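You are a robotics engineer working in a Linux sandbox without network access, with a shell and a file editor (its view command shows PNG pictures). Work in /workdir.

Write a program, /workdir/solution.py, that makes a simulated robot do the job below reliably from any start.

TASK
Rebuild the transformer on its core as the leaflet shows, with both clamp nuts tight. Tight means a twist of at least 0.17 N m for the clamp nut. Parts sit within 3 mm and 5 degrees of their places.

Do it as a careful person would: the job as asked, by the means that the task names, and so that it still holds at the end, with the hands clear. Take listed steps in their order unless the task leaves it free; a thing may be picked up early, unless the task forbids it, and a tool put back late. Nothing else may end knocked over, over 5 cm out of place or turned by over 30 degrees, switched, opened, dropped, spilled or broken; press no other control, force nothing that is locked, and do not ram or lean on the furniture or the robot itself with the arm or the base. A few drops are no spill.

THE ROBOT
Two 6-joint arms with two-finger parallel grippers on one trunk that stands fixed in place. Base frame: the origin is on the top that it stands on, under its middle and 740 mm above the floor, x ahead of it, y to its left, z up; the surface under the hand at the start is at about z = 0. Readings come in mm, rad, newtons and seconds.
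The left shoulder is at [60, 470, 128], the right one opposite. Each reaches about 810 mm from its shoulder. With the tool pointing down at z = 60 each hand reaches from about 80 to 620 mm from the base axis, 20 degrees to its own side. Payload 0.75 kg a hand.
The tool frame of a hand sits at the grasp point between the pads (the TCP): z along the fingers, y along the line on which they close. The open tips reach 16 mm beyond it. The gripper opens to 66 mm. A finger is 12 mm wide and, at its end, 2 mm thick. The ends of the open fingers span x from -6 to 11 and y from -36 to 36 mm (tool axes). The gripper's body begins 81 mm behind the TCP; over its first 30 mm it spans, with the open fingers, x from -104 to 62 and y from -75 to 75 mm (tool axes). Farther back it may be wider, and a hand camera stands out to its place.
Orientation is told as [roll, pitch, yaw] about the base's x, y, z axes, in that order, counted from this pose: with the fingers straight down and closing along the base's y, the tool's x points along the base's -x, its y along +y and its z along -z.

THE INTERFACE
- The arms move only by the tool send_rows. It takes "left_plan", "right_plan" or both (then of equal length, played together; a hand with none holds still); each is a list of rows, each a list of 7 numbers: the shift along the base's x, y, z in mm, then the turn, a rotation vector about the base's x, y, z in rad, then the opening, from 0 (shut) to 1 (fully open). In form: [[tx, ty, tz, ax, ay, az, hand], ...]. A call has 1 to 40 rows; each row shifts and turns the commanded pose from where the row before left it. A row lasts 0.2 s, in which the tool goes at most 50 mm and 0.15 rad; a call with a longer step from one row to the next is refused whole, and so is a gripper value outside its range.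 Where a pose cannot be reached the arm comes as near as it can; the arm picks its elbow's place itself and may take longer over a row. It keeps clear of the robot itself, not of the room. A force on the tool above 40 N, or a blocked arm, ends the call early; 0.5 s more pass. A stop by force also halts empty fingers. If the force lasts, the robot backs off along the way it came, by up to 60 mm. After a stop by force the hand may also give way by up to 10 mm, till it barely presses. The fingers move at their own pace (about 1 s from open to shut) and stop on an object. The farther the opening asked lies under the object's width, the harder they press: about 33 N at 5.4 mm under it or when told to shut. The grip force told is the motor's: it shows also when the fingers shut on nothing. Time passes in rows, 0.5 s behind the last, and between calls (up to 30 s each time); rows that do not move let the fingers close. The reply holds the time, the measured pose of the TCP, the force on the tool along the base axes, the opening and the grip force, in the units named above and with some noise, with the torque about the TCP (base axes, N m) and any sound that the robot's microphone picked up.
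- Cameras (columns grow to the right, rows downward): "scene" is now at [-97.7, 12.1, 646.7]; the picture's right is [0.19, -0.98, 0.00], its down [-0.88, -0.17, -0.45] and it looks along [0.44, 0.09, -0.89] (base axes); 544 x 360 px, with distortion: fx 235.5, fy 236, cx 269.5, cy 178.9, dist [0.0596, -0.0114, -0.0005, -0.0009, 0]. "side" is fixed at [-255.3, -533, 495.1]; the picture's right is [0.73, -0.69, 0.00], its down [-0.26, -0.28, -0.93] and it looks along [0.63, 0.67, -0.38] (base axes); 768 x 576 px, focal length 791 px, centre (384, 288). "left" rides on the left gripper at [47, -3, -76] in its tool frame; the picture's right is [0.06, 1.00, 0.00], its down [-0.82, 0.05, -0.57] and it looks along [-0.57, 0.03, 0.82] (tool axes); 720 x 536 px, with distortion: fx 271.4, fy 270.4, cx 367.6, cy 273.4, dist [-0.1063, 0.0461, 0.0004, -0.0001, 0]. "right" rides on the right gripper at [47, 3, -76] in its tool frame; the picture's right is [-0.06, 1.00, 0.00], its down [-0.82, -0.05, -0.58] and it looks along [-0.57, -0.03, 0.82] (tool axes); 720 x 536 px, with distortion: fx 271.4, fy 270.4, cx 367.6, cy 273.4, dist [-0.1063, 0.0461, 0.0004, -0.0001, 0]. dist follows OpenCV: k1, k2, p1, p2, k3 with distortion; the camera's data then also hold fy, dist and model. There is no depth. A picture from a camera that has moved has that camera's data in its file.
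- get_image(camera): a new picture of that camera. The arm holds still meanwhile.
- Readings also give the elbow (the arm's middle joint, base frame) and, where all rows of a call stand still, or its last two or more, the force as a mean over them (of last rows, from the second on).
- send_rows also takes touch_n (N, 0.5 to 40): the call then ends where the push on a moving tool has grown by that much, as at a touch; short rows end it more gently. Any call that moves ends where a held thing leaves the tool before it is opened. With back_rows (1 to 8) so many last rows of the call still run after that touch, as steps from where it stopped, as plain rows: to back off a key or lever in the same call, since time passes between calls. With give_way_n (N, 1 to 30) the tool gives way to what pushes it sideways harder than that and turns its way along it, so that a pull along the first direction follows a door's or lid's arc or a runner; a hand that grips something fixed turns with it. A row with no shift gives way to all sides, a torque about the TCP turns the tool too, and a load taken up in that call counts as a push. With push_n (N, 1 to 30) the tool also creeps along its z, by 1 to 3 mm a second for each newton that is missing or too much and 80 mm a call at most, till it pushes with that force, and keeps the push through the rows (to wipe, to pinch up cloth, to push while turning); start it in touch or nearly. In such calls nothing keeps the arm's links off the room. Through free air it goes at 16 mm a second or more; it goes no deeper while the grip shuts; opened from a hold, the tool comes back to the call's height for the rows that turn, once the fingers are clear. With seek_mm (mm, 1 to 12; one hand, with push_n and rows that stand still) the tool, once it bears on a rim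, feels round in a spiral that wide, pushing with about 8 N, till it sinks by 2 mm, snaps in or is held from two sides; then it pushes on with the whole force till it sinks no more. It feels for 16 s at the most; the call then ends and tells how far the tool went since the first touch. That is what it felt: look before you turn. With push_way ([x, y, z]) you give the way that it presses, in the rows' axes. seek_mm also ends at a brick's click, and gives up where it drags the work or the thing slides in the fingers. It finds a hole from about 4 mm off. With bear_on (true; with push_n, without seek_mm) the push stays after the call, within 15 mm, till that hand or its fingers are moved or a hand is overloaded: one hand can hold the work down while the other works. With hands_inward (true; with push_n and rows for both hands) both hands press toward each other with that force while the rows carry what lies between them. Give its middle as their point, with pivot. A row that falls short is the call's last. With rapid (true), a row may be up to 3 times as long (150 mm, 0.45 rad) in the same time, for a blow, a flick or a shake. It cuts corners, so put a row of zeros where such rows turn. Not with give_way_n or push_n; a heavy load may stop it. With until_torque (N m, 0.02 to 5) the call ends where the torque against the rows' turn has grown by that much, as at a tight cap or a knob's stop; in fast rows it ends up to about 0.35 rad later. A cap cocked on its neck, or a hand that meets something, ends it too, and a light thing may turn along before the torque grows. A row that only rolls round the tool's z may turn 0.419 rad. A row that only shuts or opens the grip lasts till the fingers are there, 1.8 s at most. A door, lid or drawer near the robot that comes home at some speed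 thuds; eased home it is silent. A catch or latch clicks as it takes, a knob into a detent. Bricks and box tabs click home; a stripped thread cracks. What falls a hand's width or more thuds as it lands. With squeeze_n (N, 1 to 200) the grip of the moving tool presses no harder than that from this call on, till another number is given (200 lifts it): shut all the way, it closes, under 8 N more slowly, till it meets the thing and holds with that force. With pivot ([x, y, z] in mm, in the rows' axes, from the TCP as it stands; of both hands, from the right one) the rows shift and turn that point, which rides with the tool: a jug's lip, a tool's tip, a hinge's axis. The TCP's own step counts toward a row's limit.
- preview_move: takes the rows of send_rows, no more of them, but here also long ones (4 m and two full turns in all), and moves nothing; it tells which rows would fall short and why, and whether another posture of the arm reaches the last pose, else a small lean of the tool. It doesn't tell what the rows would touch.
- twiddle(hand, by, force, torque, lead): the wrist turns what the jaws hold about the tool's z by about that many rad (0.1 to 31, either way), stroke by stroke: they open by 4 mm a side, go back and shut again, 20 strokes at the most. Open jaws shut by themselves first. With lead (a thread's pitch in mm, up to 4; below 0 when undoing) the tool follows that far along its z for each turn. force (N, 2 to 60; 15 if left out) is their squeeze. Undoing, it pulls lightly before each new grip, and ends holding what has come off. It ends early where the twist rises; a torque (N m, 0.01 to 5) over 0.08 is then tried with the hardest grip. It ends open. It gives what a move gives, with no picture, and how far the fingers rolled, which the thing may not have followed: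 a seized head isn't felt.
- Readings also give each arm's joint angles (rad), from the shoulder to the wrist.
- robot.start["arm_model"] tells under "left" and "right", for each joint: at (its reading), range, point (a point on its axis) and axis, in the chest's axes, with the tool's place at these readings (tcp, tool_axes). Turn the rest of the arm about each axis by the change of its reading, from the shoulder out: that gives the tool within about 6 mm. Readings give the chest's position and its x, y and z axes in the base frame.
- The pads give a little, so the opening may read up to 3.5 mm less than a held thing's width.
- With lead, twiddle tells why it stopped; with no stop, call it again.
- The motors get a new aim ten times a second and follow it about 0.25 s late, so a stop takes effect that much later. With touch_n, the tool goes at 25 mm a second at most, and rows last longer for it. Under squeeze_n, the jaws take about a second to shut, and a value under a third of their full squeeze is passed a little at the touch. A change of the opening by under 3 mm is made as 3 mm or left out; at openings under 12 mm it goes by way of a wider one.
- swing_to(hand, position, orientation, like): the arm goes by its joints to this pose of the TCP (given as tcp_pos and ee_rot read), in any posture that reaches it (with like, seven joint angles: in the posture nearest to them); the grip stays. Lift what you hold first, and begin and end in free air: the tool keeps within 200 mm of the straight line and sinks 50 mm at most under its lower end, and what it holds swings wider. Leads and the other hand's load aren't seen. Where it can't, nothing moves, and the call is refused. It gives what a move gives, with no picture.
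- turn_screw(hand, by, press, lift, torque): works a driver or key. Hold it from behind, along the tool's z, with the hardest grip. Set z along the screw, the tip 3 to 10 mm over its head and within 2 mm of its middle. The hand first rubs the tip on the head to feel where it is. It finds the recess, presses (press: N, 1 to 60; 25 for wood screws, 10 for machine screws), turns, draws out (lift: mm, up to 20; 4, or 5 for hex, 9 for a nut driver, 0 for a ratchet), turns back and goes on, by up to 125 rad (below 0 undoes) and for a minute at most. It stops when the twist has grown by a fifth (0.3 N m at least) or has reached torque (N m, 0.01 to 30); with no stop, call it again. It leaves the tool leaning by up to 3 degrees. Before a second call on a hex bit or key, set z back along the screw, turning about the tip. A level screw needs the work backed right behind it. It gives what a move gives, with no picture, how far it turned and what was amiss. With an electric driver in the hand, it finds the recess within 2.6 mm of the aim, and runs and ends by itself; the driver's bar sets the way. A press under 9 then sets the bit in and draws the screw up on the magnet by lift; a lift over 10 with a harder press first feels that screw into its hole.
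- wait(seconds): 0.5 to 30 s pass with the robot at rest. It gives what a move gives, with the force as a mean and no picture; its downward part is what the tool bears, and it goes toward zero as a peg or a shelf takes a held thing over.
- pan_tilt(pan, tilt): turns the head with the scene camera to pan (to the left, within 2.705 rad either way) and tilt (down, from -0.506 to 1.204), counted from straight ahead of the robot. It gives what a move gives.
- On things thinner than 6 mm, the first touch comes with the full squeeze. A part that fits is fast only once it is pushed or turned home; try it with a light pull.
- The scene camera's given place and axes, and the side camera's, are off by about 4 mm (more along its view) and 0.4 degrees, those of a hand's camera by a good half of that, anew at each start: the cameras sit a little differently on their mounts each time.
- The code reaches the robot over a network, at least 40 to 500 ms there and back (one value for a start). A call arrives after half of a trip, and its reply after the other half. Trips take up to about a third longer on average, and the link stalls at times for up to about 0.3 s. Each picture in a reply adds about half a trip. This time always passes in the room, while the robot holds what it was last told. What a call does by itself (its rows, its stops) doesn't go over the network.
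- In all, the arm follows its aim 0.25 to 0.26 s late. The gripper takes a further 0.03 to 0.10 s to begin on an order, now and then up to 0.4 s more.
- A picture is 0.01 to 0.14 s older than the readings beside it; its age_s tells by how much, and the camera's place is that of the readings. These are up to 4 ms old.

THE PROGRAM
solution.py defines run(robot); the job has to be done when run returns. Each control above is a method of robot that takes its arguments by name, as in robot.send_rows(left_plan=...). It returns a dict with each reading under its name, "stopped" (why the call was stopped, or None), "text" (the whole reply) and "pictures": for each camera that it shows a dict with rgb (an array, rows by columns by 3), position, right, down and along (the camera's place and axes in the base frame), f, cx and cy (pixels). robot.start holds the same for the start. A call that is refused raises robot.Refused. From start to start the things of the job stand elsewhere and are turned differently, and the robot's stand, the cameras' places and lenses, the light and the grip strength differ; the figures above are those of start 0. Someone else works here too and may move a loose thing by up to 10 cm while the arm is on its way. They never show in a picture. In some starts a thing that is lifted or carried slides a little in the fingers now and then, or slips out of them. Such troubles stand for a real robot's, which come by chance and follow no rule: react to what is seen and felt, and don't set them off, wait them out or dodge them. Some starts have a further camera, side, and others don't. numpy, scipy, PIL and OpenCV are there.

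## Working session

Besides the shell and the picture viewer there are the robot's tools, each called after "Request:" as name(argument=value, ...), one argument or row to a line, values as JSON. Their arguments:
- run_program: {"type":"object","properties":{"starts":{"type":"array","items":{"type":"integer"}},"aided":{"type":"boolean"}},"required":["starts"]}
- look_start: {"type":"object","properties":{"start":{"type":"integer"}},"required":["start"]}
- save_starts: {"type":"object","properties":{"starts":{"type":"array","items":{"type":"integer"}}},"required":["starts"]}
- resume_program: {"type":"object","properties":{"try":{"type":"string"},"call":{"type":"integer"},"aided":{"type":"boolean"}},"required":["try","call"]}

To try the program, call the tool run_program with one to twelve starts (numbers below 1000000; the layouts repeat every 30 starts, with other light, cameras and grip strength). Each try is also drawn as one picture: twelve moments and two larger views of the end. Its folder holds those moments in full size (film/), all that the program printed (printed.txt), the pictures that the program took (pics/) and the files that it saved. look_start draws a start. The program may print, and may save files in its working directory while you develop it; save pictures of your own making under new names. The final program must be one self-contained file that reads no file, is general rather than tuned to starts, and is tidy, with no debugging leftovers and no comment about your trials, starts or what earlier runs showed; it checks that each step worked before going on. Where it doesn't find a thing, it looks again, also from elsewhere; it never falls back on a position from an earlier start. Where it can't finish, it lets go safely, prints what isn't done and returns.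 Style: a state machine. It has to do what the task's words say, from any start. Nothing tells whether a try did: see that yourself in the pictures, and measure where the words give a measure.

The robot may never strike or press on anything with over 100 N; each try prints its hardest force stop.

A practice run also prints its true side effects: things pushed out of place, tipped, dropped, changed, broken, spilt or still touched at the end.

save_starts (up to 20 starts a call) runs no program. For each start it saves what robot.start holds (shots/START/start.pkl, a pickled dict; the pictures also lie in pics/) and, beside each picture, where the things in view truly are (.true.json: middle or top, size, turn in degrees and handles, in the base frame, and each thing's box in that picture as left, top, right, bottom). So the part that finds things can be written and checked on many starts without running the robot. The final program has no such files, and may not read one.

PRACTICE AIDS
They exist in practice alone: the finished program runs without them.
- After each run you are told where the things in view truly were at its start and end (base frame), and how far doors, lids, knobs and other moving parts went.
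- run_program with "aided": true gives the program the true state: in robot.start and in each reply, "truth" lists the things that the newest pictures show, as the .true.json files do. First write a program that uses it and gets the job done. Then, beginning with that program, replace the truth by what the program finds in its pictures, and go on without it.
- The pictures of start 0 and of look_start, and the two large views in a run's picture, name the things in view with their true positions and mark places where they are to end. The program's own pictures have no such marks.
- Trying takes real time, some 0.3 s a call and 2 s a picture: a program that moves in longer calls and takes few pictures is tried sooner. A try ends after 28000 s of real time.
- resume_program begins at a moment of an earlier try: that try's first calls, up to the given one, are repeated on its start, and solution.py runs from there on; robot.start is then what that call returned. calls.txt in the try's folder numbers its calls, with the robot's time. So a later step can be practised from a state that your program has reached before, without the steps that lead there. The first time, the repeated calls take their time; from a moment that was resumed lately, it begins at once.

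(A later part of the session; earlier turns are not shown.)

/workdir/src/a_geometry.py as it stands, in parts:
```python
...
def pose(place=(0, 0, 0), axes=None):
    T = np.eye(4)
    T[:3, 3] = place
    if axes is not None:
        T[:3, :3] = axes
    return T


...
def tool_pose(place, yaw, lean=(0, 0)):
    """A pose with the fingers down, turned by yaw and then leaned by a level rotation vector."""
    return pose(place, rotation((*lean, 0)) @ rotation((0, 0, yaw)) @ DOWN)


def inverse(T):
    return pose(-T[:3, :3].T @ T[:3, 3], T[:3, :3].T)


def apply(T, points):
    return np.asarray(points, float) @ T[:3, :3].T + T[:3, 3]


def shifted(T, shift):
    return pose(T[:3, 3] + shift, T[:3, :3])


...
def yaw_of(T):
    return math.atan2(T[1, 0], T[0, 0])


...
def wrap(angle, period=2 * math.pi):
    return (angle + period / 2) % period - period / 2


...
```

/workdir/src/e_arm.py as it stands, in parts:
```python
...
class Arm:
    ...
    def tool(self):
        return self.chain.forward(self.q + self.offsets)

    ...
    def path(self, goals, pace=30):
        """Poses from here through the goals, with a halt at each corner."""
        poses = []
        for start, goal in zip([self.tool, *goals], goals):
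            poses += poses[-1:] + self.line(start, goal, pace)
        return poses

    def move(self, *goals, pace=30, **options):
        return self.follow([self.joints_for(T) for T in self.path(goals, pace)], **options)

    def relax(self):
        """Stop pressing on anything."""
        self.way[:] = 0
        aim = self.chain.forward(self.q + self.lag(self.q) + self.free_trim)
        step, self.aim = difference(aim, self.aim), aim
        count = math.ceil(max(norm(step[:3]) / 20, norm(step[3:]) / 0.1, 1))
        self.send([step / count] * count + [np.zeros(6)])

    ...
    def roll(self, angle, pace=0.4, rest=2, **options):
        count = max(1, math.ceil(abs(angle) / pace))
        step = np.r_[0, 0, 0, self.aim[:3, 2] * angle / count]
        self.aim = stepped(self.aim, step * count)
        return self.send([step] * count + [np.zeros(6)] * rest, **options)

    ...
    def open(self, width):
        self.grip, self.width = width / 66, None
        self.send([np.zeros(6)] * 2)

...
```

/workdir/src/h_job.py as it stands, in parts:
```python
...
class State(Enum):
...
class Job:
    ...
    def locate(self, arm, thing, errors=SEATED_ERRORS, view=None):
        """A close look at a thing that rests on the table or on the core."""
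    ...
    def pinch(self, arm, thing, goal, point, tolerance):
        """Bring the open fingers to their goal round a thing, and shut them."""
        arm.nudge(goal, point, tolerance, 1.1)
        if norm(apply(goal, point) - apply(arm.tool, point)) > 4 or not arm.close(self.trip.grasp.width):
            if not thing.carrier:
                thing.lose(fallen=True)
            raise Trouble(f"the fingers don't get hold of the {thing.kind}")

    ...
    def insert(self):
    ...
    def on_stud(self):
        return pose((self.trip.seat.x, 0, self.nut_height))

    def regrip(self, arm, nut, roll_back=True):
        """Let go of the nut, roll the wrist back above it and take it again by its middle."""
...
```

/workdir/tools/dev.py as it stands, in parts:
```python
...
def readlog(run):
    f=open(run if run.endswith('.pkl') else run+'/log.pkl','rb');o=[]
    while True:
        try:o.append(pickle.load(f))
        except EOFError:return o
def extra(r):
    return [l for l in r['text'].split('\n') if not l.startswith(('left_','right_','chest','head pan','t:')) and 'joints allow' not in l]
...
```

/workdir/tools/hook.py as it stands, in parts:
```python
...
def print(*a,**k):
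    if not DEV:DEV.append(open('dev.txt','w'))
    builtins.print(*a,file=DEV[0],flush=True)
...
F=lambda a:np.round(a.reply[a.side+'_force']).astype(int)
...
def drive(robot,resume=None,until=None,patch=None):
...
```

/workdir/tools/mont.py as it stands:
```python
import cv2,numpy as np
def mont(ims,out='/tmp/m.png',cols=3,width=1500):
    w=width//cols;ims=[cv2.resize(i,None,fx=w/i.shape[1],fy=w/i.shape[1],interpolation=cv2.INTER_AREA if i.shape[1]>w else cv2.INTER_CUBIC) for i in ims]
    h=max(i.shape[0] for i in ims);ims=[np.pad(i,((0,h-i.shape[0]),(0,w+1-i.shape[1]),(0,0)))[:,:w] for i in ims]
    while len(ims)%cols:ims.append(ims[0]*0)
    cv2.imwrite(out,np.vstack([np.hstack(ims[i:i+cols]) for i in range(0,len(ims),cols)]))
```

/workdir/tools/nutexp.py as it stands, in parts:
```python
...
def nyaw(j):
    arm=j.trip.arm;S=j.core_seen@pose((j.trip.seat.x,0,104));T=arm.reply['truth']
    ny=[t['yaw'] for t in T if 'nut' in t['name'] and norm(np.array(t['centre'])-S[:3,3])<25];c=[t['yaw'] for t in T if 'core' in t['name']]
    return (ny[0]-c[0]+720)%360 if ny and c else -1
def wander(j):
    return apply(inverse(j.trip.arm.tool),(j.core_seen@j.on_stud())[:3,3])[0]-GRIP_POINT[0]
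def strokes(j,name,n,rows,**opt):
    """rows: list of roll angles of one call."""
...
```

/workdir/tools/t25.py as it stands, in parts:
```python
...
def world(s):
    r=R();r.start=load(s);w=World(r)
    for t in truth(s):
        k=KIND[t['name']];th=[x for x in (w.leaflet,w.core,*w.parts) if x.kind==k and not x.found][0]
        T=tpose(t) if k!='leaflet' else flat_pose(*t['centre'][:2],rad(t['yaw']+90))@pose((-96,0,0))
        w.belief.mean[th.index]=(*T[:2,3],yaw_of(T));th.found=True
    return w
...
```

```bash
cd /workdir && cat src/c_fit.py src/c_zfind.py
```

```text
# ---------------------------------------------------------------- fitting models to pictures

CHANNELS = np.array([[1 / 3, 1 / 3, 1 / 3], [1, 0, -1]])      # brightness and redness, from log colours
PIXEL_ORIGIN = -0.5                                           # the lens data count from a pixel's corner
EDGE_TRUST = 0.1                                              # neighbouring edge points err alike


class View:
    """A picture with its lens model; camera is its pose in the base frame."""

    def __init__(self, picture):
        self.rgb = cv2.GaussianBlur(np.asarray(picture["rgb"], np.float32), (0, 0), 0.6)
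        self.focal = np.array([picture["f"], picture.get("fy", picture["f"])])
        self.centre = np.array([picture["cx"], picture["cy"]]) + PIXEL_ORIGIN
        self.dist = np.array(picture.get("dist", np.zeros(5)), float)
        u, _, v = np.linalg.svd(np.array([picture["right"], picture["down"], picture["along"]]).T)
        self.camera = pose(picture["position"], u @ v)
        self.size = np.array(self.rgb.shape[1::-1])
        self.distances = None

    def distort(self, xy):
        k1, k2, p1, p2, k3 = self.dist
        x, y = xy[..., 0], xy[..., 1]
        r2 = np.minimum(x * x + y * y, 4.0)
        g = 1 + r2 * (k1 + r2 * (k2 + r2 * k3))
        return np.stack([x * g + 2 * p1 * x * y + p2 * (r2 + 2 * x * x),
                         y * g + p1 * (r2 + 2 * y * y) + 2 * p2 * x * y], -1)

    def project(self, points):
        local = apply(inverse(self.camera), points)
        return self.distort(local[..., :2] / np.maximum(local[..., 2:], 1.0)) * self.focal + self.centre

    def rays(self, pixels):
        seen = (np.asarray(pixels, float) - self.centre) / self.focal
        xy = seen.copy()
        for _ in range(12):
            xy += 0.9 * (seen - self.distort(xy))
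        return unit(np.concatenate([xy, np.ones_like(xy[..., :1])], -1)) @ self.camera[:3, :3].T

    def inside(self, pixels, margin=4):
        return ((pixels > margin) & (pixels < self.size - 1 - margin)).all(-1)

    def colours(self, pixels):
        """Colours at a two-dimensional array of pixel places."""
        return cv2.remap(self.rgb, pixels.astype(np.float32), None, cv2.INTER_LINEAR,
                         borderMode=cv2.BORDER_REPLICATE)


class Outline:
    """The edges of a posed shape that a view should show, given the other bodies round it."""

    def __init__(self, view, shape, T, others=()):
        eye = view.camera[:3, 3]
        edges = shape.edges
        sight = edges[:, :3] - apply(inverse(T), eye)
        front1, front2 = ((edges[:, k:k + 3] * sight).sum(1) < 0 for k in (6, 9))
        mark = edges[:, 12] > 0
        rounded = ((edges[:, 6:9] * edges[:, 9:12]).sum(1) > 0.8) & ~mark
        edges = edges[np.where(rounded, front1 != front2, front1 | front2)]
        points = apply(T, edges[:, :3])
        pixels = view.project(points)
        along = view.project(points + 0.5 * edges[:, 3:6] @ T[:3, :3].T) - pixels
        scale = view.focal[0] / norm(points - eye, axis=1)
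        keep = view.inside(pixels) & (norm(along, axis=1) > 0.1 * scale)
        spread = 2 * shape.spacing * norm(along[keep], axis=1)
        edges, points, pixels, along = edges[keep], points[keep], pixels[keep], unit(along[keep])
        across = np.c_[-along[:, 1], along[:, 0]]
        bodies = [(shape, T), *others]
        distance = norm(points - eye, axis=1)
        keep = cast(bodies, eye, unit(points - eye))[0] > distance - 1.5
        (d1, m1, n1), (d2, m2, n2) = (cast(bodies, eye, view.rays(pixels + s * across)) for s in (-0.8, 0.8))
        far1, far2 = np.minimum(d1, 1e4), np.minimum(d2, 1e4)
        keep &= (m1 != m2) | ((n1 * n2).sum(1) < 0.7) | (abs(far1 - far2) > 8) | (edges[:, 12] > 0)
        keep &= (np.minimum(d1, d2) > distance - 8) & (m1 != FINGER) & (m2 != FINGER)
        self.local, self.pixels = edges[keep, :3], pixels[keep]
        self.along, self.across = along[keep], across[keep]
        self.sides = np.c_[m1, m2][keep]
        self.mark = edges[keep, 12] > 0
        # sign tells which way the brightness (channel 0) or the redness (channel 1) must step, if known.
        before, after = self.sides.T
        self.channel = (REDNESS[before] != REDNESS[after]).astype(int)
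        brightening = DARK[before] * (after == TABLE) - DARK[after] * (before == TABLE)
        self.sign = np.where(self.channel, np.sign(REDNESS[after] - REDNESS[before]), brightening)
        # Crowded points count less, and so do lower edges, which contact shadows blur.
        self.worth = np.minimum(1, spread[keep] / 2) * np.where(edges[keep, 11] < -0.5, 0.4, 1)

    def __len__(self):
        return len(self.local)

    def find(self, view, span, count=4):
        """Offsets and strengths of the best steps in colour across each edge point."""
        offsets = np.arange(-span - 1, span + 1.1, 0.5)
        line = self.pixels[:, None] + offsets[:, None] * self.across[:, None]
        profile = sum(view.colours(line + s * self.along[:, None]) for s in (-1.5, 0, 1.5)) / 3
        step = profile[:, 2:] - profile[:, :-2]
        size = norm(step, axis=2)
        logs = np.log(profile + 15) @ CHANNELS.T
        way = np.take_along_axis(logs[:, 2:] - logs[:, :-2], self.channel[:, None, None], 2)[..., 0]
        way *= self.sign[:, None]
        before, middle, after = size[:, :-2], size[:, 1:-1], size[:, 2:]
        peaks = np.where((middle > before) & (middle >= after), middle, 0)
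        place = offsets[2:-2] + 0.25 * (before - after) / np.minimum(before - 2 * middle + after, -1e-6)
        contrast = peaks / (norm(profile[:, 2:-2], axis=2) + 30)
        contrast = np.where(self.sign[:, None] != 0, np.maximum(way[:, 1:-1], 0) * (peaks > 0), contrast)
        best = np.argsort(-contrast, axis=1)[:, :count]
        contrast = np.take_along_axis(contrast, best, 1)
        typical = np.where(self.sign != 0, 0.08, 0.03)[:, None]
        strength = contrast ** 2 / (contrast ** 2 + typical ** 2)
        return np.take_along_axis(place, best, 1), strength


class Fit:
    """A shape's pose fitted to a view. The pose moves by the twists in free, each with a unit prior."""

    def __init__(self, view, shape, T, free, others=(), attached=(), start=None, spans=(8, 4, 2.5)):
        self.amounts = np.zeros(len(free)) if start is None else np.array(start, float)
        self.score, self.count = 0.0, 0
        self.information = np.eye(len(free))
        for span in spans:
            self.pose = screw(self.amounts @ free) @ T
            self.outline = Outline(view, shape, self.pose, [*others, *((s, self.pose @ P) for s, P in attached)])
            if len(self.outline) < 12:
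                self.score = 0.0
                return
            self.settle(view, free, span)
        self.pose = screw(self.amounts @ free) @ T

    def settle(self, view, free, span):
        """Match edge points softly to the steps found, tightening the match as the pose converges."""
        outline = self.outline
        place, strength = outline.find(view, span)
        points = apply(self.pose, outline.local)
        moved = points + 1e-2 * (free[:, None, :3] + np.cross(free[:, None, 3:], points))
        J = ((view.project(moved) - outline.pixels) * outline.across).sum(2).T / 1e-2
        change = np.zeros(len(free))
        for sigma in np.geomspace(span / 2, max(0.6, span / 6), 8):
            error = place - (J @ change)[:, None]
            weight = strength * np.exp(-0.5 * (error / sigma) ** 2)
            weight *= outline.worth[:, None] / (weight.sum(1, keepdims=True) + 0.15)
            trust = EDGE_TRUST / sigma ** 2
            self.information = trust * (J.T * weight.sum(1)) @ J + np.eye(len(free))
            change += np.linalg.solve(self.information,
                                      trust * J.T @ (weight * error).sum(1) - self.amounts - change)
        self.amounts = self.amounts + change
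        error = place - (J @ change)[:, None]
        self.support = (strength * np.exp(-0.5 * (error / 0.8) ** 2)).max(1)
        self.score, self.count = float(np.average(self.support, weights=outline.worth)), outline.worth.sum()
        self.weight, self.error = weight, error


def edge_distances(view):
    """For each channel and 16 directions, each pixel's distance to the nearest step up in that direction."""
    logs = np.log(cv2.GaussianBlur(view.rgb, (0, 0), 0.9) + 15) @ CHANNELS.T.astype(np.float32)
    maps = []
    for image, threshold in zip(cv2.split(logs), (130, 250)):
        dx, dy = (np.int16(cv2.Sobel(image, cv2.CV_32F, *d) * 1000) for d in ((1, 0), (0, 1)))
        edges = cv2.Canny(dx, dy, threshold / 2, threshold, L2gradient=True) > 0
        angle = np.arctan2(dy, dx)
        maps.append([cv2.distanceTransform(np.uint8(~(edges & (abs(wrap(angle - k * math.pi / 8)) < 0.33))),
                                           cv2.DIST_L2, 3) for k in range(16)])
    return np.array(maps)


def search(view, shape, T, free, others=(), attached=(), tries=3):
    """The best Fit over the whole prior: a swarm of poses is annealed, and its best few are refined."""
    outline = Outline(view, shape, T, [*others, *((s, T @ P) for s, P in attached)])
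    if len(outline) < 12:
        return Fit(view, shape, T, free, others, attached)
    if view.distances is None:
        view.distances = edge_distances(view)
    random = np.random.default_rng(len(outline))
    weight = np.where(outline.sign != 0, 1.0, 0.3) * outline.worth
    chosen = random.choice(len(outline), min(len(outline), 140), replace=False, p=weight / weight.sum())
    points, sign, channel = apply(T, outline.local[chosen]), outline.sign[chosen], outline.channel[chosen]
    ahead = view.rays(outline.pixels[chosen] + outline.along[chosen])
    ahead = view.camera[:3, 3] + ahead * norm(points - view.camera[:3, 3], axis=1, keepdims=True)

    def rate(swarm, blur):
        twists = swarm @ free
        v, w = twists[:, :3], twists[:, 3:]
        turn = Rotation.from_rotvec(w).as_matrix().transpose(0, 2, 1)
        shift = (v + np.cross(w, v) / 2 + np.cross(w, np.cross(w, v)) / 6)[:, None]
        pixels = view.project(points @ turn + shift)
        along = view.project(ahead @ turn + shift) - pixels
        way = np.rint(np.arctan2(along[..., 0], -along[..., 1]) * 8 / math.pi).astype(int)
        u, r = np.clip(np.rint(pixels), 0, view.size - 1).astype(int).transpose(2, 0, 1)
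        distance = np.minimum(np.where(sign >= 0, view.distances[channel, way % 16, r, u], 99),
                              np.where(sign <= 0, view.distances[channel, (way + 8) % 16, r, u], 99))
        match = np.where(view.inside(pixels), 1 / (1 + (distance / blur) ** 2), 0.25)
        return np.average(match, 1, weight[chosen]) - 0.003 * (swarm ** 2).sum(1)

    moved = points + 1e-2 * (free[:, None, :3] + np.cross(free[:, None, 3:], points))
    J = (view.project(moved) - view.project(points)).reshape(len(free), -1) / 1e-2
    metric = J @ J.T / len(points)
    swarm = random.normal(size=(3000, len(free))) * 1.2
    swarm[0] = 0
    for blur in (6, 4, 3, 2, 1.5):
        parents = swarm[np.argsort(-rate(swarm, blur))[:40]]
        spread = np.linalg.cholesky(np.linalg.inv(metric / (0.5 * blur) ** 2 + 4 * np.eye(len(free))))
        swarm = np.vstack([parents, np.repeat(parents, 15, 0) + random.normal(size=(600, len(free))) @ spread.T])
    starts = []
    for a in swarm[np.argsort(-rate(swarm, 1.5))[:200]]:
        if len(starts) < tries and all((a - b) @ metric @ (a - b) > 9 for b in starts):
            starts.append(a)
    fits = [Fit(view, shape, T, free, others, attached, a, spans=(5, 3, 2.5)) for a in starts]
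    merit = lambda fit: fit.score - 0.002 * fit.amounts @ fit.amounts
    if shape.repeat is not None:            # a stripe may have been taken for the edge
        best = max(fits, key=merit)
        step = np.linalg.solve(metric + np.eye(len(free)), J @ (
            view.project(points + best.pose[:3, :3] @ shape.repeat) - view.project(points)).ravel() / len(points))
        fits += [Fit(view, shape, T, free, others, attached, best.amounts + side * step, (3, 2.5)) for side in (1, -1)]
    return max(fits, key=merit)


# ---------------------------------------------------------------- finding things on the table

CELL = 2.5
GRID = np.stack(np.meshgrid(np.arange(-30, 720, CELL), np.arange(-480, 480, CELL)), -1)
HEIGHTS = {"core": 6, "bare winding": 19, "taped winding": 19, "yoke": 16, "clamp bar": 10, "shunt": 9, "nut": 14}


def fill_hull(image, points):
    cv2.fillConvexPoly(image, cv2.convexHull(np.int32(np.rint(points * 16))), 1, shift=4)


class Survey:
    """What a view shows of the table, redrawn from straight above at any height."""

    def __init__(self, view, bodies):
        self.view, self.bodies = view, list(bodies)
        self.layers = {}
        logs, seen = self.layer(0), self.seen(0)
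        self.table = np.median(logs[seen], axis=0) if seen.any() else np.zeros(2)
        level = np.uint8(np.clip(np.where(seen, logs[..., 0], self.table[0]) * 40, 0, 255))
        self.brightness = cv2.GaussianBlur(cv2.medianBlur(level, 101) / 40, (0, 0), 3)

    def layer(self, z):
        if z not in self.layers:
            pixels, eye = self.view.project(np.dstack([GRID, np.full(GRID.shape[:2], z)])), self.view.camera[:3, 3]
            usable = self.view.inside(pixels) & (norm(GRID - eye[:2], axis=2) < 1.75 * eye[2])
            self.layers[z] = np.log(self.view.colours(pixels) + 8) @ CHANNELS.T, usable
        return self.layers[z][0]

    def seen(self, z):
        """Where the layer at this height is in the picture and not hidden by a known body."""
        eye = self.view.camera[:3, 3]
        hidden = np.zeros(GRID.shape[:2], np.uint8)
        for shape, T in self.bodies:
            for _, _, corners in shape.solids:
                sight = apply(T, corners) - eye
                shadow = eye + sight * (z - eye[2]) / np.minimum(sight[:, 2:], -10)
                fill_hull(hidden, (shadow[:, :2] - GRID[0, 0]) / CELL)
        return self.layers[z][1] & (cv2.dilate(hidden, np.ones((5, 5))) == 0)

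    def evidence(self, kind):
        """How much each cell looks like this kind's footprint, both at its foot and at its top."""
        maps = []
        for z in (0, HEIGHTS[kind]):
            logs = self.layer(z)
            darker, redder = self.brightness - logs[..., 0], logs[..., 1] - self.table[1]
            maps.append({"bare winding": redder - 0.15, "taped winding": -redder - 0.3,
                         "clamp bar": np.minimum(np.hypot(darker, 1.5 * redder), 0.3),
                         "core": np.minimum(darker, 0.45) - 0.15}.get(kind, darker))
        seen = np.float32(self.seen(0) & self.seen(HEIGHTS[kind]))
        return np.float32(np.maximum(np.minimum(*maps), 0)) * seen, seen

    def match(self, kind):
        """For each cell, the best correlation with the footprint over all turns, and that turn."""
        evidence, seen = self.evidence(kind)
        half = int(norm(SHAPES[kind].corners()[:, :2], axis=1).max() / CELL) + 6
        yaws = np.linspace(0, math.pi, 1 if kind == "nut" else max(16, half), endpoint=False)
        scores = []
        for yaw in yaws:
            fine = np.zeros((4 * (2 * half + 1),) * 2, np.float32)
            for _, _, corners in SHAPES[kind].solids:
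                fill_hull(fine, (apply(flat_pose(0, 0, yaw), corners)[:, :2] / CELL + half) * 4 + 1.5)
            footprint = cv2.resize(fine, None, fx=0.25, fy=0.25, interpolation=cv2.INTER_AREA)
            window = np.float32(cv2.GaussianBlur(footprint, (0, 0), 2) > 0.03)
            footprint = cv2.GaussianBlur(footprint, (0, 0), 0.8) * window
            total = lambda image, kernel: cv2.filter2D(image, -1, kernel, borderType=cv2.BORDER_CONSTANT)
            count = total(seen, window) + 1
            e, f = total(evidence, window) / count, total(seen, footprint) / count
            ee, ff = total(evidence ** 2, window) / count, total(seen, footprint ** 2) / count
            correlation = (total(evidence, footprint) / count - e * f) / np.sqrt(
                (abs(ee - e * e) + 0.03 ** 2) * (abs(ff - f * f) + 0.002))
            scores.append(correlation * np.sqrt(abs(f) * count / footprint.sum()))
        return np.max(scores, 0), yaws[np.argmax(scores, 0)]

    def find(self, kinds, least_scores):
        """Places (kind, x, y, yaw, score) for the listed kinds: the large ones first, each hiding its cells."""
        found = []
        groups = (("bare winding", "taped winding"), ("core",), ("yoke", "clamp bar"), ("shunt", "nut"))
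        for group, least in zip(groups, least_scores):
            wanted = [kind for kind in kinds if kind in group]
            matches = {kind: self.match(kind) for kind in set(wanted)}
            while wanted:
                kind = max(wanted, key=lambda k: matches[k][0].max())
                wanted.remove(kind)
                score, yaw = matches[kind]
                cell = np.unravel_index(score.argmax(), score.shape)
                if score[cell] < least:
                    continue
                found.append((kind, *GRID[cell], yaw[cell], score[cell]))
                T = flat_pose(*found[-1][1:4])
                self.bodies.append((SHAPES[kind], T))
                size = abs(SHAPES[kind].corners()[:, :2]).max(0) + 12
                taken = (abs((GRID - T[:2, 3]) @ T[:2, :2]) < size).all(-1)
                for score, _ in matches.values():
                    score[taken] = 0
        return found


def find_leaflet(view):
    """The leaflet's pose: along its edges the paper is less red than what lies round it."""
    redness = np.log(view.rgb + 8) @ CHANNELS[1]
    paper = np.clip(np.median(redness) - redness, -0.05, 0.12)
    edge = [(y, 0, 0, 1) for y in np.linspace(-195, 195, 20)]
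    edge += [(side * 210, h, -side, 0) for side in (1, -1) for h in np.linspace(20, 170, 10)]
    edge = np.array(edge)
    best = np.array([520.0, 0, 0])
    for step, counts in ((16, (15, 20, 4)), (6, (3, 3, 3)), (3, (2, 2, 2))):
        axes = [np.arange(-n, n + 1) * s for n, s in zip(counts, (step, step, step / 200))]
        places = best + np.stack(np.meshgrid(*axes), -1).reshape(-1, 3)
        turn, scores = np.exp(1j * places[:, 2:]), 0
        for inward in (1, -1):
            y, h = (edge[:, :2] + inward * (step + 3) * edge[:, 2:]).T
            level = (0.454 * h + 1j * y) * turn + places[:, :1] + 1j * places[:, 1:2]
            pixels = view.project(np.dstack([level.real, level.imag, 0.891 * h + 0 * level.real]))
            u, r = np.clip(np.rint(pixels), 0, view.size - 1).astype(int).transpose(2, 0, 1)
            scores = scores + inward * paper[r, u].mean(1)
        best = places[scores.argmax()]
    return flat_pose(*best)
```

```bash
cd /workdir && ls runs | awk -F_ '{print $1}' | uniq -c | tr '\n' ' '; echo; for d in runs/0{2[3-9],3[0-3]}_start*; do [ -f $d/dev.txt ] && echo "$(basename $d) $(grep 'closed True' $d/dev.txt | awk '{print $4}' | sort -n | awk '{a[NR]=$1} END{print a[int((NR+1)/2)]}') $(grep -h 'Done\|Not done' $d/printed.txt | head -1)"; done; cat tools/t65.py
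```

```text
      1 003       1 004       1 005       4 006       1 007       1 008       1 009       1 010       1 011       1 012       1 013      12 014       1 015       1 016       1 017       1 018       1 019       1 020       1 021      12 022       1 023       1 024       1 025       1 026       4 027       1 028      12 029       2 030       1 031       1 032      12 033       1 034       1 035 
027_start0  c449 Not done: the yoke isn't fitted; the clamp bar isn't fitted; the nut isn't fitted; the nut isn't fitted
027_start1  c437 Done; the nuts hold 0.20 and 0.20 N m.
027_start2  c422 Done; the nuts hold 0.20 and 0.20 N m.
027_start5  c408 Done; the nuts hold 0.20 and 0.20 N m.
028_start5  
029_start10  c390 Done; the nuts hold 0.20 and 0.20 N m.
029_start11  c333 Done; the nuts hold 0.20 and 0.20 N m.
029_start12  c470 Done; the nuts hold 0.20 and 0.20 N m.
029_start18  c400 Done; the nuts hold 0.20 and 0.20 N m.
029_start28  c392 Done; the nuts hold 0.20 and 0.20 N m.
029_start29  c392 Done; the nuts hold 0.20 and 0.20 N m.
029_start3  c219 Not done: the yoke isn't fitted; the clamp bar isn't fitted; the nut isn't fitted; the nut isn't fitted
029_start4  c373 Done; the nuts hold 0.20 and 0.20 N m.
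029_start6  c30 Not done: the bare winding isn't fitted; the shunt isn't fitted; the shunt isn't fitted; the taped winding isn't fitted; the yoke isn't fitted; the clamp bar isn't fitted; the nut isn't fitted; the nut isn't fitted
029_start7  c456 Done; the nuts hold 0.20 and 0.20 N m.
029_start8  c433 Done; the nuts hold 0.20 and 0.20 N m.
029_start9  c439 Done; the nuts hold 0.20 and 0.20 N m.
030_start36  
030_start6  
031_start3  c176 Not done: the yoke isn't fitted; the clamp bar isn't fitted; the nut isn't fitted; the nut isn't fitted
032_start3  c176 Not done: the yoke isn't fitted; the clamp bar isn't fitted; the nut isn't fitted; the nut isn't fitted
033_start13  c650 Done; the nuts hold 0.21 and 0.21 N m.
033_start14  c602 Done; the nuts hold 0.25 and 0.29 N m.
033_start15  c615 Done; the nuts hold 0.25 and 0.25 N m.
033_start16  c643 Done; the nuts hold 0.19 and 0.19 N m.
033_start17  c205 Not done: the shunt isn't fitted; the shunt isn't fitted; the taped winding isn't fitted; the yoke isn't fitted; the clamp bar isn't fitted; the nut isn't fitted; the nut isn't fitted
033_start19  c661 Done; the nuts hold 0.22 and 0.24 N m.
033_start20  c551 Done; the nuts hold 0.24 and 0.23 N m.
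033_start21  c670 Done; the nuts hold 0.19 and 0.21 N m.
033_start22  c624 Done; the nuts hold 0.20 and 0.21 N m.
033_start24  c598 Done; the nuts hold 0.27 and 0.26 N m.
033_start3  c646 Done; the nuts hold 0.19 and 0.23 N m.
033_start6  c667 Done; the nuts hold 0.24 and 0.23 N m.
import sys,glob;sys.path.insert(0,'/workdir/tools')
from dev import *
from mont import mont
import cv2
np.set_printoptions(suppress=True,linewidth=200,precision=1)
ims=[]
for i,d in enumerate(sorted(glob.glob('/workdir/runs/%s_start*'%sys.argv[1]))):
    L=[x for x in readlog(d) if x[0]!='note'];D={}
    for n in range(2,len(L)):
        k,kw,r=L[n]
        if k!='send_rows':continue
        h=[a for a in kw if a.endswith('plan')][0][:-5];P=np.array(kw[h+'_plan'])
        if len(P)==6 and abs(P[:,:3]).sum()==0 and abs(P[:,5].sum()+0.25)<0.02:
            nuts=[t for t in r['truth'] if t['name']=='clamp nut'];core=[t for t in r['truth'] if 'core' in t['name']]
            if not nuts:continue
            t=min(nuts,key=lambda t:np.linalg.norm(np.array(t['centre'][:2])-r[h+'_tcp_pos'][:2]))
            key=(h,round(t['centre'][0]/40),round(t['centre'][1]/40));key=next((q for q in D if abs(q[1]-key[1])+abs(q[2]-key[2])<=1),key)
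            R=rmat(r[h+'_ee_rot']);D.setdefault(key,[]).append((t['yaw']-(core[0]['yaw'] if core else 0),-np.array(r[h+'_wrist_torque'])@R[:,2],r[h+'_finger_force']))
    im=np.full((360,500,3),255,np.uint8);X=lambda a:int(480+a*5);Y=lambda t:int(350-t*1000)
    for t in np.arange(0,0.35,0.05):cv2.line(im,(0,Y(t)),(500,Y(t)),(220,220,220))
    for a in range(-90,1,10):cv2.line(im,(X(a),0),(X(a),360),(220,220,220))
    cv2.line(im,(0,Y(.17)),(500,Y(.17)),(0,0,0));cv2.putText(im,d[-7:],(5,20),0,0.6,(0,0,0),1)
    for j,(key,v) in enumerate(D.items()):
        v=np.array(v,float);a=-np.degrees(np.unwrap(np.radians(v[:,0])));c=[(200,0,0),(0,0,220),(0,150,0),(150,0,150)][j%4]
        P=np.array([(X(x),Y(t)) for x,t in zip(a-a[-1],v[:,1])]);cv2.polylines(im,[P.astype(np.int32)],False,c,1,cv2.LINE_AA)
        for p in P:cv2.circle(im,tuple(map(int,p)),3,c,-1)
        cv2.putText(im,'%s grip %.0f n%d'%(key[0],v[:,2].mean(),len(v)),(5,42+20*j),0,0.6,c,1)
    if D:ims.append(im)
mont(ims,cols=3)
```

```bash
cd /workdir && cat > tools/t66.py <<'E'
import sys,glob;sys.path.insert(0,'/workdir/tools')
from dev import *
seen={}
for d in sorted(glob.glob('/workdir/runs/0*_start*')):
    s=int(d.split('start')[-1])
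    if s in seen:continue
    try:L=[x for x in readlog(d) if x[0]!='note']
    except Exception as e:continue
    f={h:[r[h+'_finger_force'] for k,kw,r in L if isinstance(r,dict) and h+'_finger_force' in r and r[h+'_finger_force']>15] for h in('left','right')}
    if f['left'] or f['right']:seen[s]=[round(float(np.median(v)),1) if v else None for v in f.values()]
for s in sorted(seen):print(s,seen[s],end='; ')
E
python tools/t66.py; cat tools/dev.py | head -60; python tools/t65.py 033
```

```text
0 [32.9, 33.1]; 1 [22.6, 22.6]; 2 [27.0, 26.9]; 3 [22.9, 22.9]; 4 [32.9, 33.0]; 5 [33.0, 32.9]; 6 [32.0, 32.0]; 7 [32.9, 33.0]; 8 [27.9, 28.0]; 9 [29.0, 28.9]; 10 [28.0, None]; 11 [27.9, 28.0]; 12 [33.0, 32.9]; 13 [23.0, 23.0]; 14 [32.9, 33.0]; 15 [33.0, 32.9]; 16 [27.0, 27.0]; 17 [20.8, 20.9]; 18 [25.0, 25.0]; 19 [28.9, None]; 20 [30.9, 30.7]; 21 [22.0, 22.0]; 22 [24.0, 24.0]; 23 [23.0, 22.9]; 24 [33.0, 32.9]; 28 [22.9, 23.0]; 29 [22.0, 22.1]; import numpy as np, pickle, os, time
from scipy.spatial.transform import Rotation as Rot
R0=np.diag([-1.,1,-1])
def rmat(rpy): return Rot.from_euler('xyz',rpy).as_matrix()@R0
class Log:
    """Wraps the robot and records every call."""
    def __init__(s,robot,name='log.pkl'):
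        s.r=robot;s.start=robot.start;s.Refused=robot.Refused;s.f=open(name,'wb');s.n=0
        pickle.dump(('start',{},robot.start),s.f)
    def note(s,*a): pickle.dump(('note',a,{}),s.f);s.f.flush()
    def __getattr__(s,k):
        fn=getattr(s.r,k)
        def call(**kw):
            r=fn(**kw);s.n+=1
            pickle.dump((k,kw,r),s.f);s.f.flush();return r
        return call
def readlog(run):
    f=open(run if run.endswith('.pkl') else run+'/log.pkl','rb');o=[]
    while True:
        try:o.append(pickle.load(f))
        except EOFError:return o
def extra(r):
    return [l for l in r['text'].split('\n') if not l.startswith(('left_','right_','chest','head pan','t:')) and 'joints allow' not in l]
class Simple:
    def __init__(s,robot):
        s.r=robot;st=robot.start;s.last=st
        s.cmd={h:[np.array(st[h+'_tcp_pos']),rmat(st[h+'_ee_rot'])] for h in('left','right')}
    def go(s,h,p,R,op=1,step=35,rest=1,**kw):
        p=np.array(p,float)
        if np.ndim(R)==1:R=rmat(R)
        d=p-s.cmd[h][0]; a=Rot.from_matrix(R@s.cmd[h][1].T).as_rotvec()
        n=int(max(1,np.ceil(np.linalg.norm(d)/step),np.ceil(np.linalg.norm(a)/0.14)))
        r=s.r.send_rows(**{h+'_plan':[[*(d/n),*(a/n),op]]*n+[[0]*6+[op]]*rest},**kw)
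        s.cmd[h]=[p,R];s.last=r
        e=extra(r)
        if e or r['stopped']:print(h,p,r['stopped'],e)
        return r
class Kin:
    def __init__(s,model):
        k=[0,1,3,4,5,6]
        s.at=np.array(model['at'])[k];s.ax=np.array(model['axis'])[k];s.ax/=np.linalg.norm(s.ax,axis=1)[:,None]
        s.pt=np.array(model['point'])[k]+[0,0,128];s.p0=np.array(model['tcp'])+[0,0,128.]
        u,_,v=np.linalg.svd(np.array(model['tool_axes']).T);s.R0=u@v
    def fk(s,q,jac=False):
        R=np.eye(3);t=np.zeros(3);A=[];P=[]
        for a,p,d in zip(s.ax,s.pt,q-s.at):
            A.append(R@a);P.append(R@p+t)
            Q=Rot.from_rotvec(a*d).as_matrix();t=t+R@(p-Q@p);R=R@Q
        p=R@s.p0+t;R=R@s.R0
        if jac:
            A=np.array(A);return p,R,np.vstack([np.cross(A,p-np.array(P)).T,A.T])
        return p,R
    def ik(s,p,R,q):
        q=np.array(q,float)
        for i in range(30):
            a,B,J=s.fk(q,True);e=np.r_[p-a,Rot.from_matrix(R@B.T).as_rotvec()]
            d=np.linalg.solve(J,e);q=q+d*min(1,0.3/max(abs(d).max(),1e-9))
            if abs(d).max()<1e-7:break
        return q
def jq(r,h): return np.array(r[h+'_joint angles'])[[0,1,3,4,5,6]]
```

View /tmp/m.png

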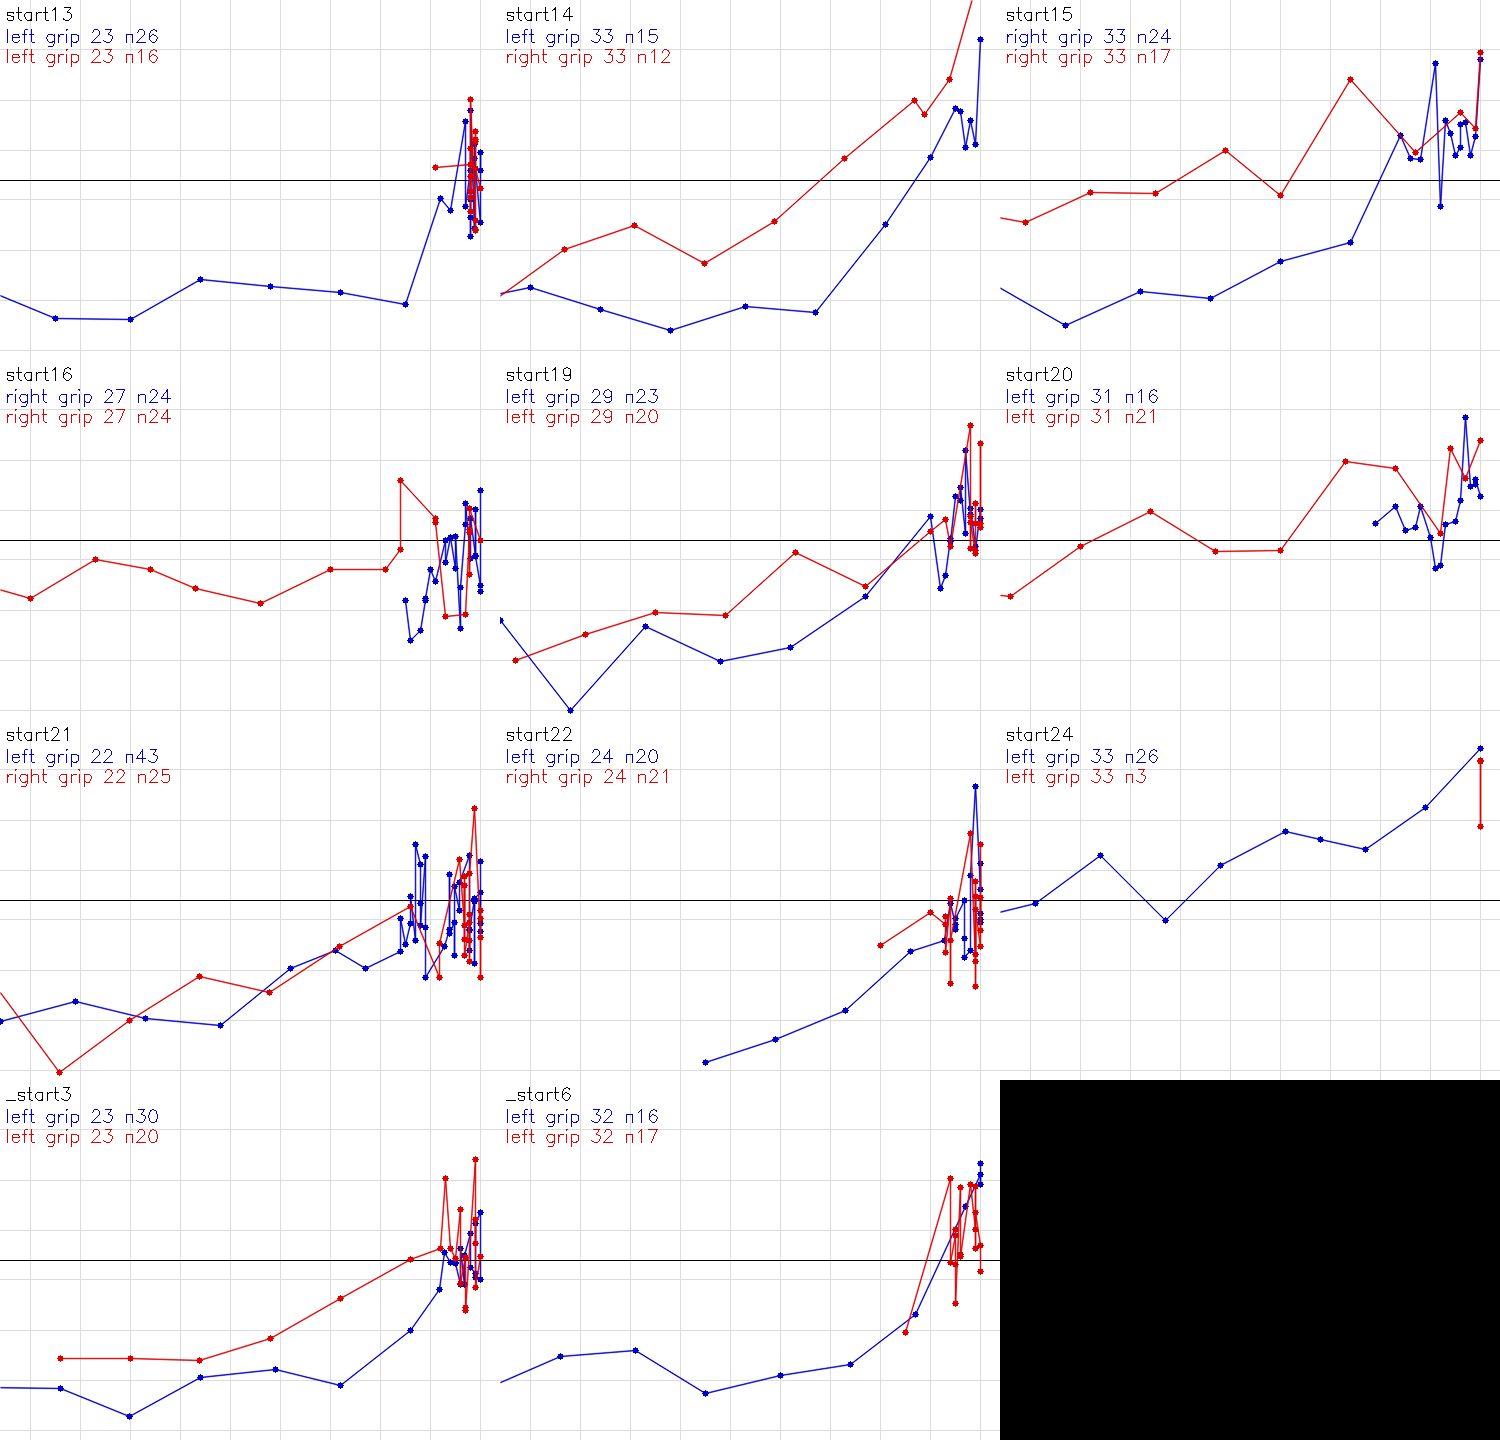

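```bash
cd /workdir && cat >> tools/nutexp.py <<'E'
def angle(j):
    y=j.core_seen[:3,:3].T@j.trip.arm.tool[:3,1];return math.atan2(y[1],y[0])
def grip_at(j,a0,z,near=-1.0):
    """Take the nut with the closing line at a0 (mod 90 deg) to the bar, tips z over the nut's underside."""
    arm,nut=j.trip.arm,j.trip.thing
    def around(T,z):
        G=tool_pose((0,0,0),yaw_of(arm.tool@pose(axes=DOWN)));return shifted(G,T[:3,3]+z*UP-apply(G,GRIP_POINT))
    arm.relax();nut.carrier,nut.riding=j.world.core,j.on_stud();arm.open(44)
    arm.move(around(j.core_seen@nut.riding,18))
    d=angle(j)-a0;d=near-arm.rolled+wrap(d-(near-arm.rolled),QUARTER);arm.roll(d)
    seen=j.locate(arm,nut,ON_STUD_ERRORS)
    arm.move(around(seen,z+3));j.pinch(arm,nut,around(seen,z),GRIP_POINT,0.5)
    nut.carrier,nut.riding=arm,inverse(arm.tool)@seen
def show2(j,tag):
    a=j.trip.arm;S=apply(inverse(a.tool),apply(j.core_seen@j.on_stud(),(0,0,0)))-GRIP_POINT
    builtins.print(tag,'nut',nyaw(j),'a%.0f tw %.2f'%(np.degrees(angle(j))%90,a.twist),'F',F(a),'S',S.round(1),'tilt',np.degrees(a.tool[2,:2]).round(1),'op',a.opening,[e for e in extra(a.reply) if 'so far' not in e] or '',flush=True)
E
cat > solution.py <<'E'
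import sys; sys.path.insert(0,'/workdir/tools')
from nutexp import *
def tighten(j):
    arm,nut=j.trip.arm,j.trip.thing
    j.regrip(arm,nut)
    strokes(j,'slow',12,[0.125,0.125,0,0,0,0])
    for push in (12,22):
        grip_at(j,rad(75),1.5);show2(j,'gripped')
        for k in range(12):
            arm.dip(2.2);show2(j,' dip')
            if arm.push>push:break
        for k in range(6):
            arm.roll(0.18,pace=0.09,rest=3);show2(j,' roll')
            if abs(wander(j))>4:break
    arm.relax();arm.open(44);arm.move(shifted(arm.tool,40*UP));show2(j,'up')
    return State.END
Job.tighten=tighten
def run(robot):
    drive(robot,resume='033_start21/ck594_TIGHTEN')
E
```

```text
(no output)
```

Request:
resume_program(
  try="033_start21",
  call=594,
  aided=true,
)

```text
start 21: the program ran to its end; ended at 1028 s after 81 calls; force stops 0; side effects: none; picture: runs/036_start21/film.png
truly, at the start (base frame, mm): transformer core middle [332.0, -25.0, 53.0], turned -84.0 degrees; bare winding middle [333.0, 136.0, 10.0], turned 133.0 degrees; taped winding middle [403.0, -191.0, 10.0], turned -54.0 degrees; iron yoke middle [151.0, -50.0, 8.0], turned 89.0 degrees; clamp bar middle [433.0, 34.0, 5.0], turned -90.0 degrees; small iron shunt middle [207.0, -168.0, 5.0], turned 59.0 degrees; small iron shunt middle [479.0, -107.0, 5.0], turned -81.0 degrees; clamp nut middle [230.0, 3.0, 7.0], turned -104.0 degrees; clamp nut middle [234.0, -47.0, 7.0], turned 103.0 degrees; leaflet middle [620.0, -23.0, 133.0], turned -89.0 degrees
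truly, at the end (base frame, mm): transformer core middle [332.0, -24.0, 53.0], turned -85.0 degrees; bare winding middle [333.0, -25.0, 33.0], turned 95.0 degrees; taped winding middle [332.0, -24.0, 61.0], turned 96.0 degrees; iron yoke middle [333.0, -24.0, 79.0], turned 95.0 degrees; clamp bar middle [332.0, -25.0, 92.0], turned -84.0 degrees; small iron shunt middle [334.0, -48.0, 47.0], turned 96.0 degrees; small iron shunt middle [331.0, 0.0, 47.0], turned -85.0 degrees; clamp nut middle [326.0, 43.0, 104.0], turned 173.0 degrees; clamp nut middle [338.0, -92.0, 104.0], turned 35.0 degrees; leaflet middle [620.0, -23.0, 133.0], turned -89.0 degrees
02 F [ 1 -1  4] S [-0.3 -0.1  1.3] tilt [-0.1  0.2] op 23.1 
 dip nut 236.0 a75 tw -0.03 F [-4 -6  5] S [-0.3 -0.1  1.3] tilt [-0.1  0.2] op 23.1 
 dip nut 236.0 a75 tw -0.02 F [-6 -8  6] S [-0.3 -0.1  1.3] tilt [0.2 0.2] op 23.1 
 dip nut 236.0 a75 tw -0.02 F [-3 -5 11] S [-0.4 -0.2  1.3] tilt [0.2 0.2] op 23.1 
 dip nut 236.0 a75 tw -0.04 F [-2 -6 13] S [-0.2 -0.1  0.8] tilt [0.2 0.2] op 23.1 
 roll nut 231.0 a65 tw 0.07 F [-6 -9 10] S [ 0.4  0.  -0.8] tilt [0.4 0.1] op 23.1 
 roll nut 222.0 a55 tw 0.10 F [ 2  0 15] S [ 0.5  0.  -0.9] tilt [ 0.4 -0. ] op 23.1 
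 roll nut 211.0 a45 tw 0.09 F [ 2  0 14] S [ 0.5 -0.1 -0.9] tilt [ 0.3 -0.1] op 23.1 
 roll nut 201.0 a34 tw 0.10 F [ 2  0 15] S [ 0.5 -0.1 -1. ] tilt [ 0.2 -0.1] op 23.1 
 roll nut 191.0 a24 tw 0.09 F [ 0 -1 17] S [ 0.4 -0.2 -0.9] tilt [ 0.2 -0.2] op 23.1 
 roll nut 181.0 a14 tw 0.12 F [ 2  0 14] S [ 0.4 -0.2 -0.9] tilt [ 0.2 -0.2] op 23.1 
gripped nut 181.0 a75 tw 0.01 F [ 7 10  0] S [-0.1 -0.2  2.3] tilt [-0.2 -0.2] op 23.1 
 dip nut 181.0 a75 tw -0.05 F [ 3  4 11] S [-0.  -0.2  2.3] tilt [-0.3 -0.2] op 23.1 
 dip nut 181.0 a75 tw 0.01 F [-6 -7  4] S [ 0.  -0.2  2.3] tilt [-0.1 -0.1] op 23.1 
 dip nut 181.0 a75 tw 0.02 F [-4 -4 11] S [-0.1 -0.2  2.2] tilt [-0.  -0.1] op 23.1 
 dip nut 181.0 a75 tw 0.01 F [-7 -8 10] S [ 0.  -0.2  2.2] tilt [-0.  -0.1] op 23.1 
 dip nut 181.0 a75 tw 0.00 F [ -8 -10  10] S [ 0.   0.1 -0.3] tilt [0.4 0.1] op 22.9 
 dip nut 181.0 a75 tw 0.05 F [-4 -6 13] S [ 0.   0.1 -0.4] tilt [0.4 0.1] op 22.9 
 dip nut 181.0 a75 tw 0.03 F [-7 -9 14] S [ 0.1  0.  -1. ] tilt [0.4 0.1] op 22.9 
 dip nut 181.0 a75 tw 0.03 F [-3 -3 19] S [ 0.1  0.  -1. ] tilt [0.4 0.1] op 22.9 
 dip nut 181.0 a75 tw 0.01 F [ -9 -10  18] S [ 0.1  0.  -1. ] tilt [0.5 0.1] op 22.9 
 dip nut 181.0 a75 tw 0.03 F [-5 -5 23] S [ 0.1  0.  -1. ] tilt [0.5 0.1] op 22.9 
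 roll nut 171.0 a66 tw 0.10 F [-7 -9 24] S [ 0.1 -0.1 -1.1] tilt [0.5 0. ] op 22.9 
 roll nut 161.0 a55 tw 0.13 F [-6 -8 23] S [ 0.  -0.3 -1.1] tilt [ 0.6 -0.1] op 22.9 
 roll nut 151.0 a46 tw 0.16 F [ -7 -10  22] S [ 0.1 -0.3 -1.1] tilt [ 0.5 -0.1] op 22.9 
 roll nut 140.0 a35 tw 0.17 F [-2 -3 26] S [-0.  -0.5 -1.2] tilt [ 0.4 -0.2] op 22.9 
 roll nut 130.0 a25 tw 0.17 F [ -7 -10  19] S [-0.1 -0.5 -1.2] tilt [ 0.3 -0.3] op 22.9 
 roll nut 120.0 a15 tw 0.18 F [ -7 -10  22] S [-0.2 -0.6 -1.2] tilt [ 0.3 -0.3] op 22.9 
up nut 120.0 a15 tw 0.00 F [ 0  1 -5] S [ 2.1  0.6 38.1] tilt [-0.1 -0.4] op 44.1 
c675 Not done: a nut isn't tightened
real 178 s
```

```bash
cd /workdir && cat >> tools/nutexp.py <<'E'
def rolls(j,name,n,step=0.18):
    arm=j.trip.arm;out=[]
    for k in range(n):
        arm.roll(step,pace=0.09,rest=3);out.append('%d:%.2f/%d'%(nyaw(j),arm.twist,arm.push))
        if abs(wander(j))>4:out.append('wander');break
    S=apply(inverse(arm.tool),apply(j.core_seen@j.on_stud(),(0,0,0)))-GRIP_POINT
    builtins.print(name,' '.join(out),'S',S.round(1),flush=True)
def pressed(j,push,n=6,a0=75):
    arm=j.trip.arm;grip_at(j,rad(a0),1.5)
    for k in range(14):
        arm.dip(2.2)
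        if arm.push>push:break
    rolls(j,'push%d(%d dips)'%(push,k+1),n)
def free(j,n=6,step=0.18):
    grip_at(j,rad(75),4);rolls(j,'free' if step>0 else 'undo',n,step)
E
cat > solution.py <<'E'
import sys; sys.path.insert(0,'/workdir/tools')
from nutexp import *
def tighten(j):
    arm,nut=j.trip.arm,j.trip.thing
    j.regrip(arm,nut)
    strokes(j,'slow',10,[0.125,0.125,0,0,0,0])
    pressed(j,12);free(j)
    pressed(j,12);free(j)
    pressed(j,22);free(j)
    pressed(j,22);pressed(j,22);pressed(j,22);free(j)
    free(j,6,-0.18)
    arm.relax();arm.open(44);arm.move(shifted(arm.tool,40*UP));show2(j,'up')
    return State.END
Job.tighten=tighten
def run(robot):
    drive(robot,resume='033_start21/ck594_TIGHTEN')
E
```

```text
(no output)
```

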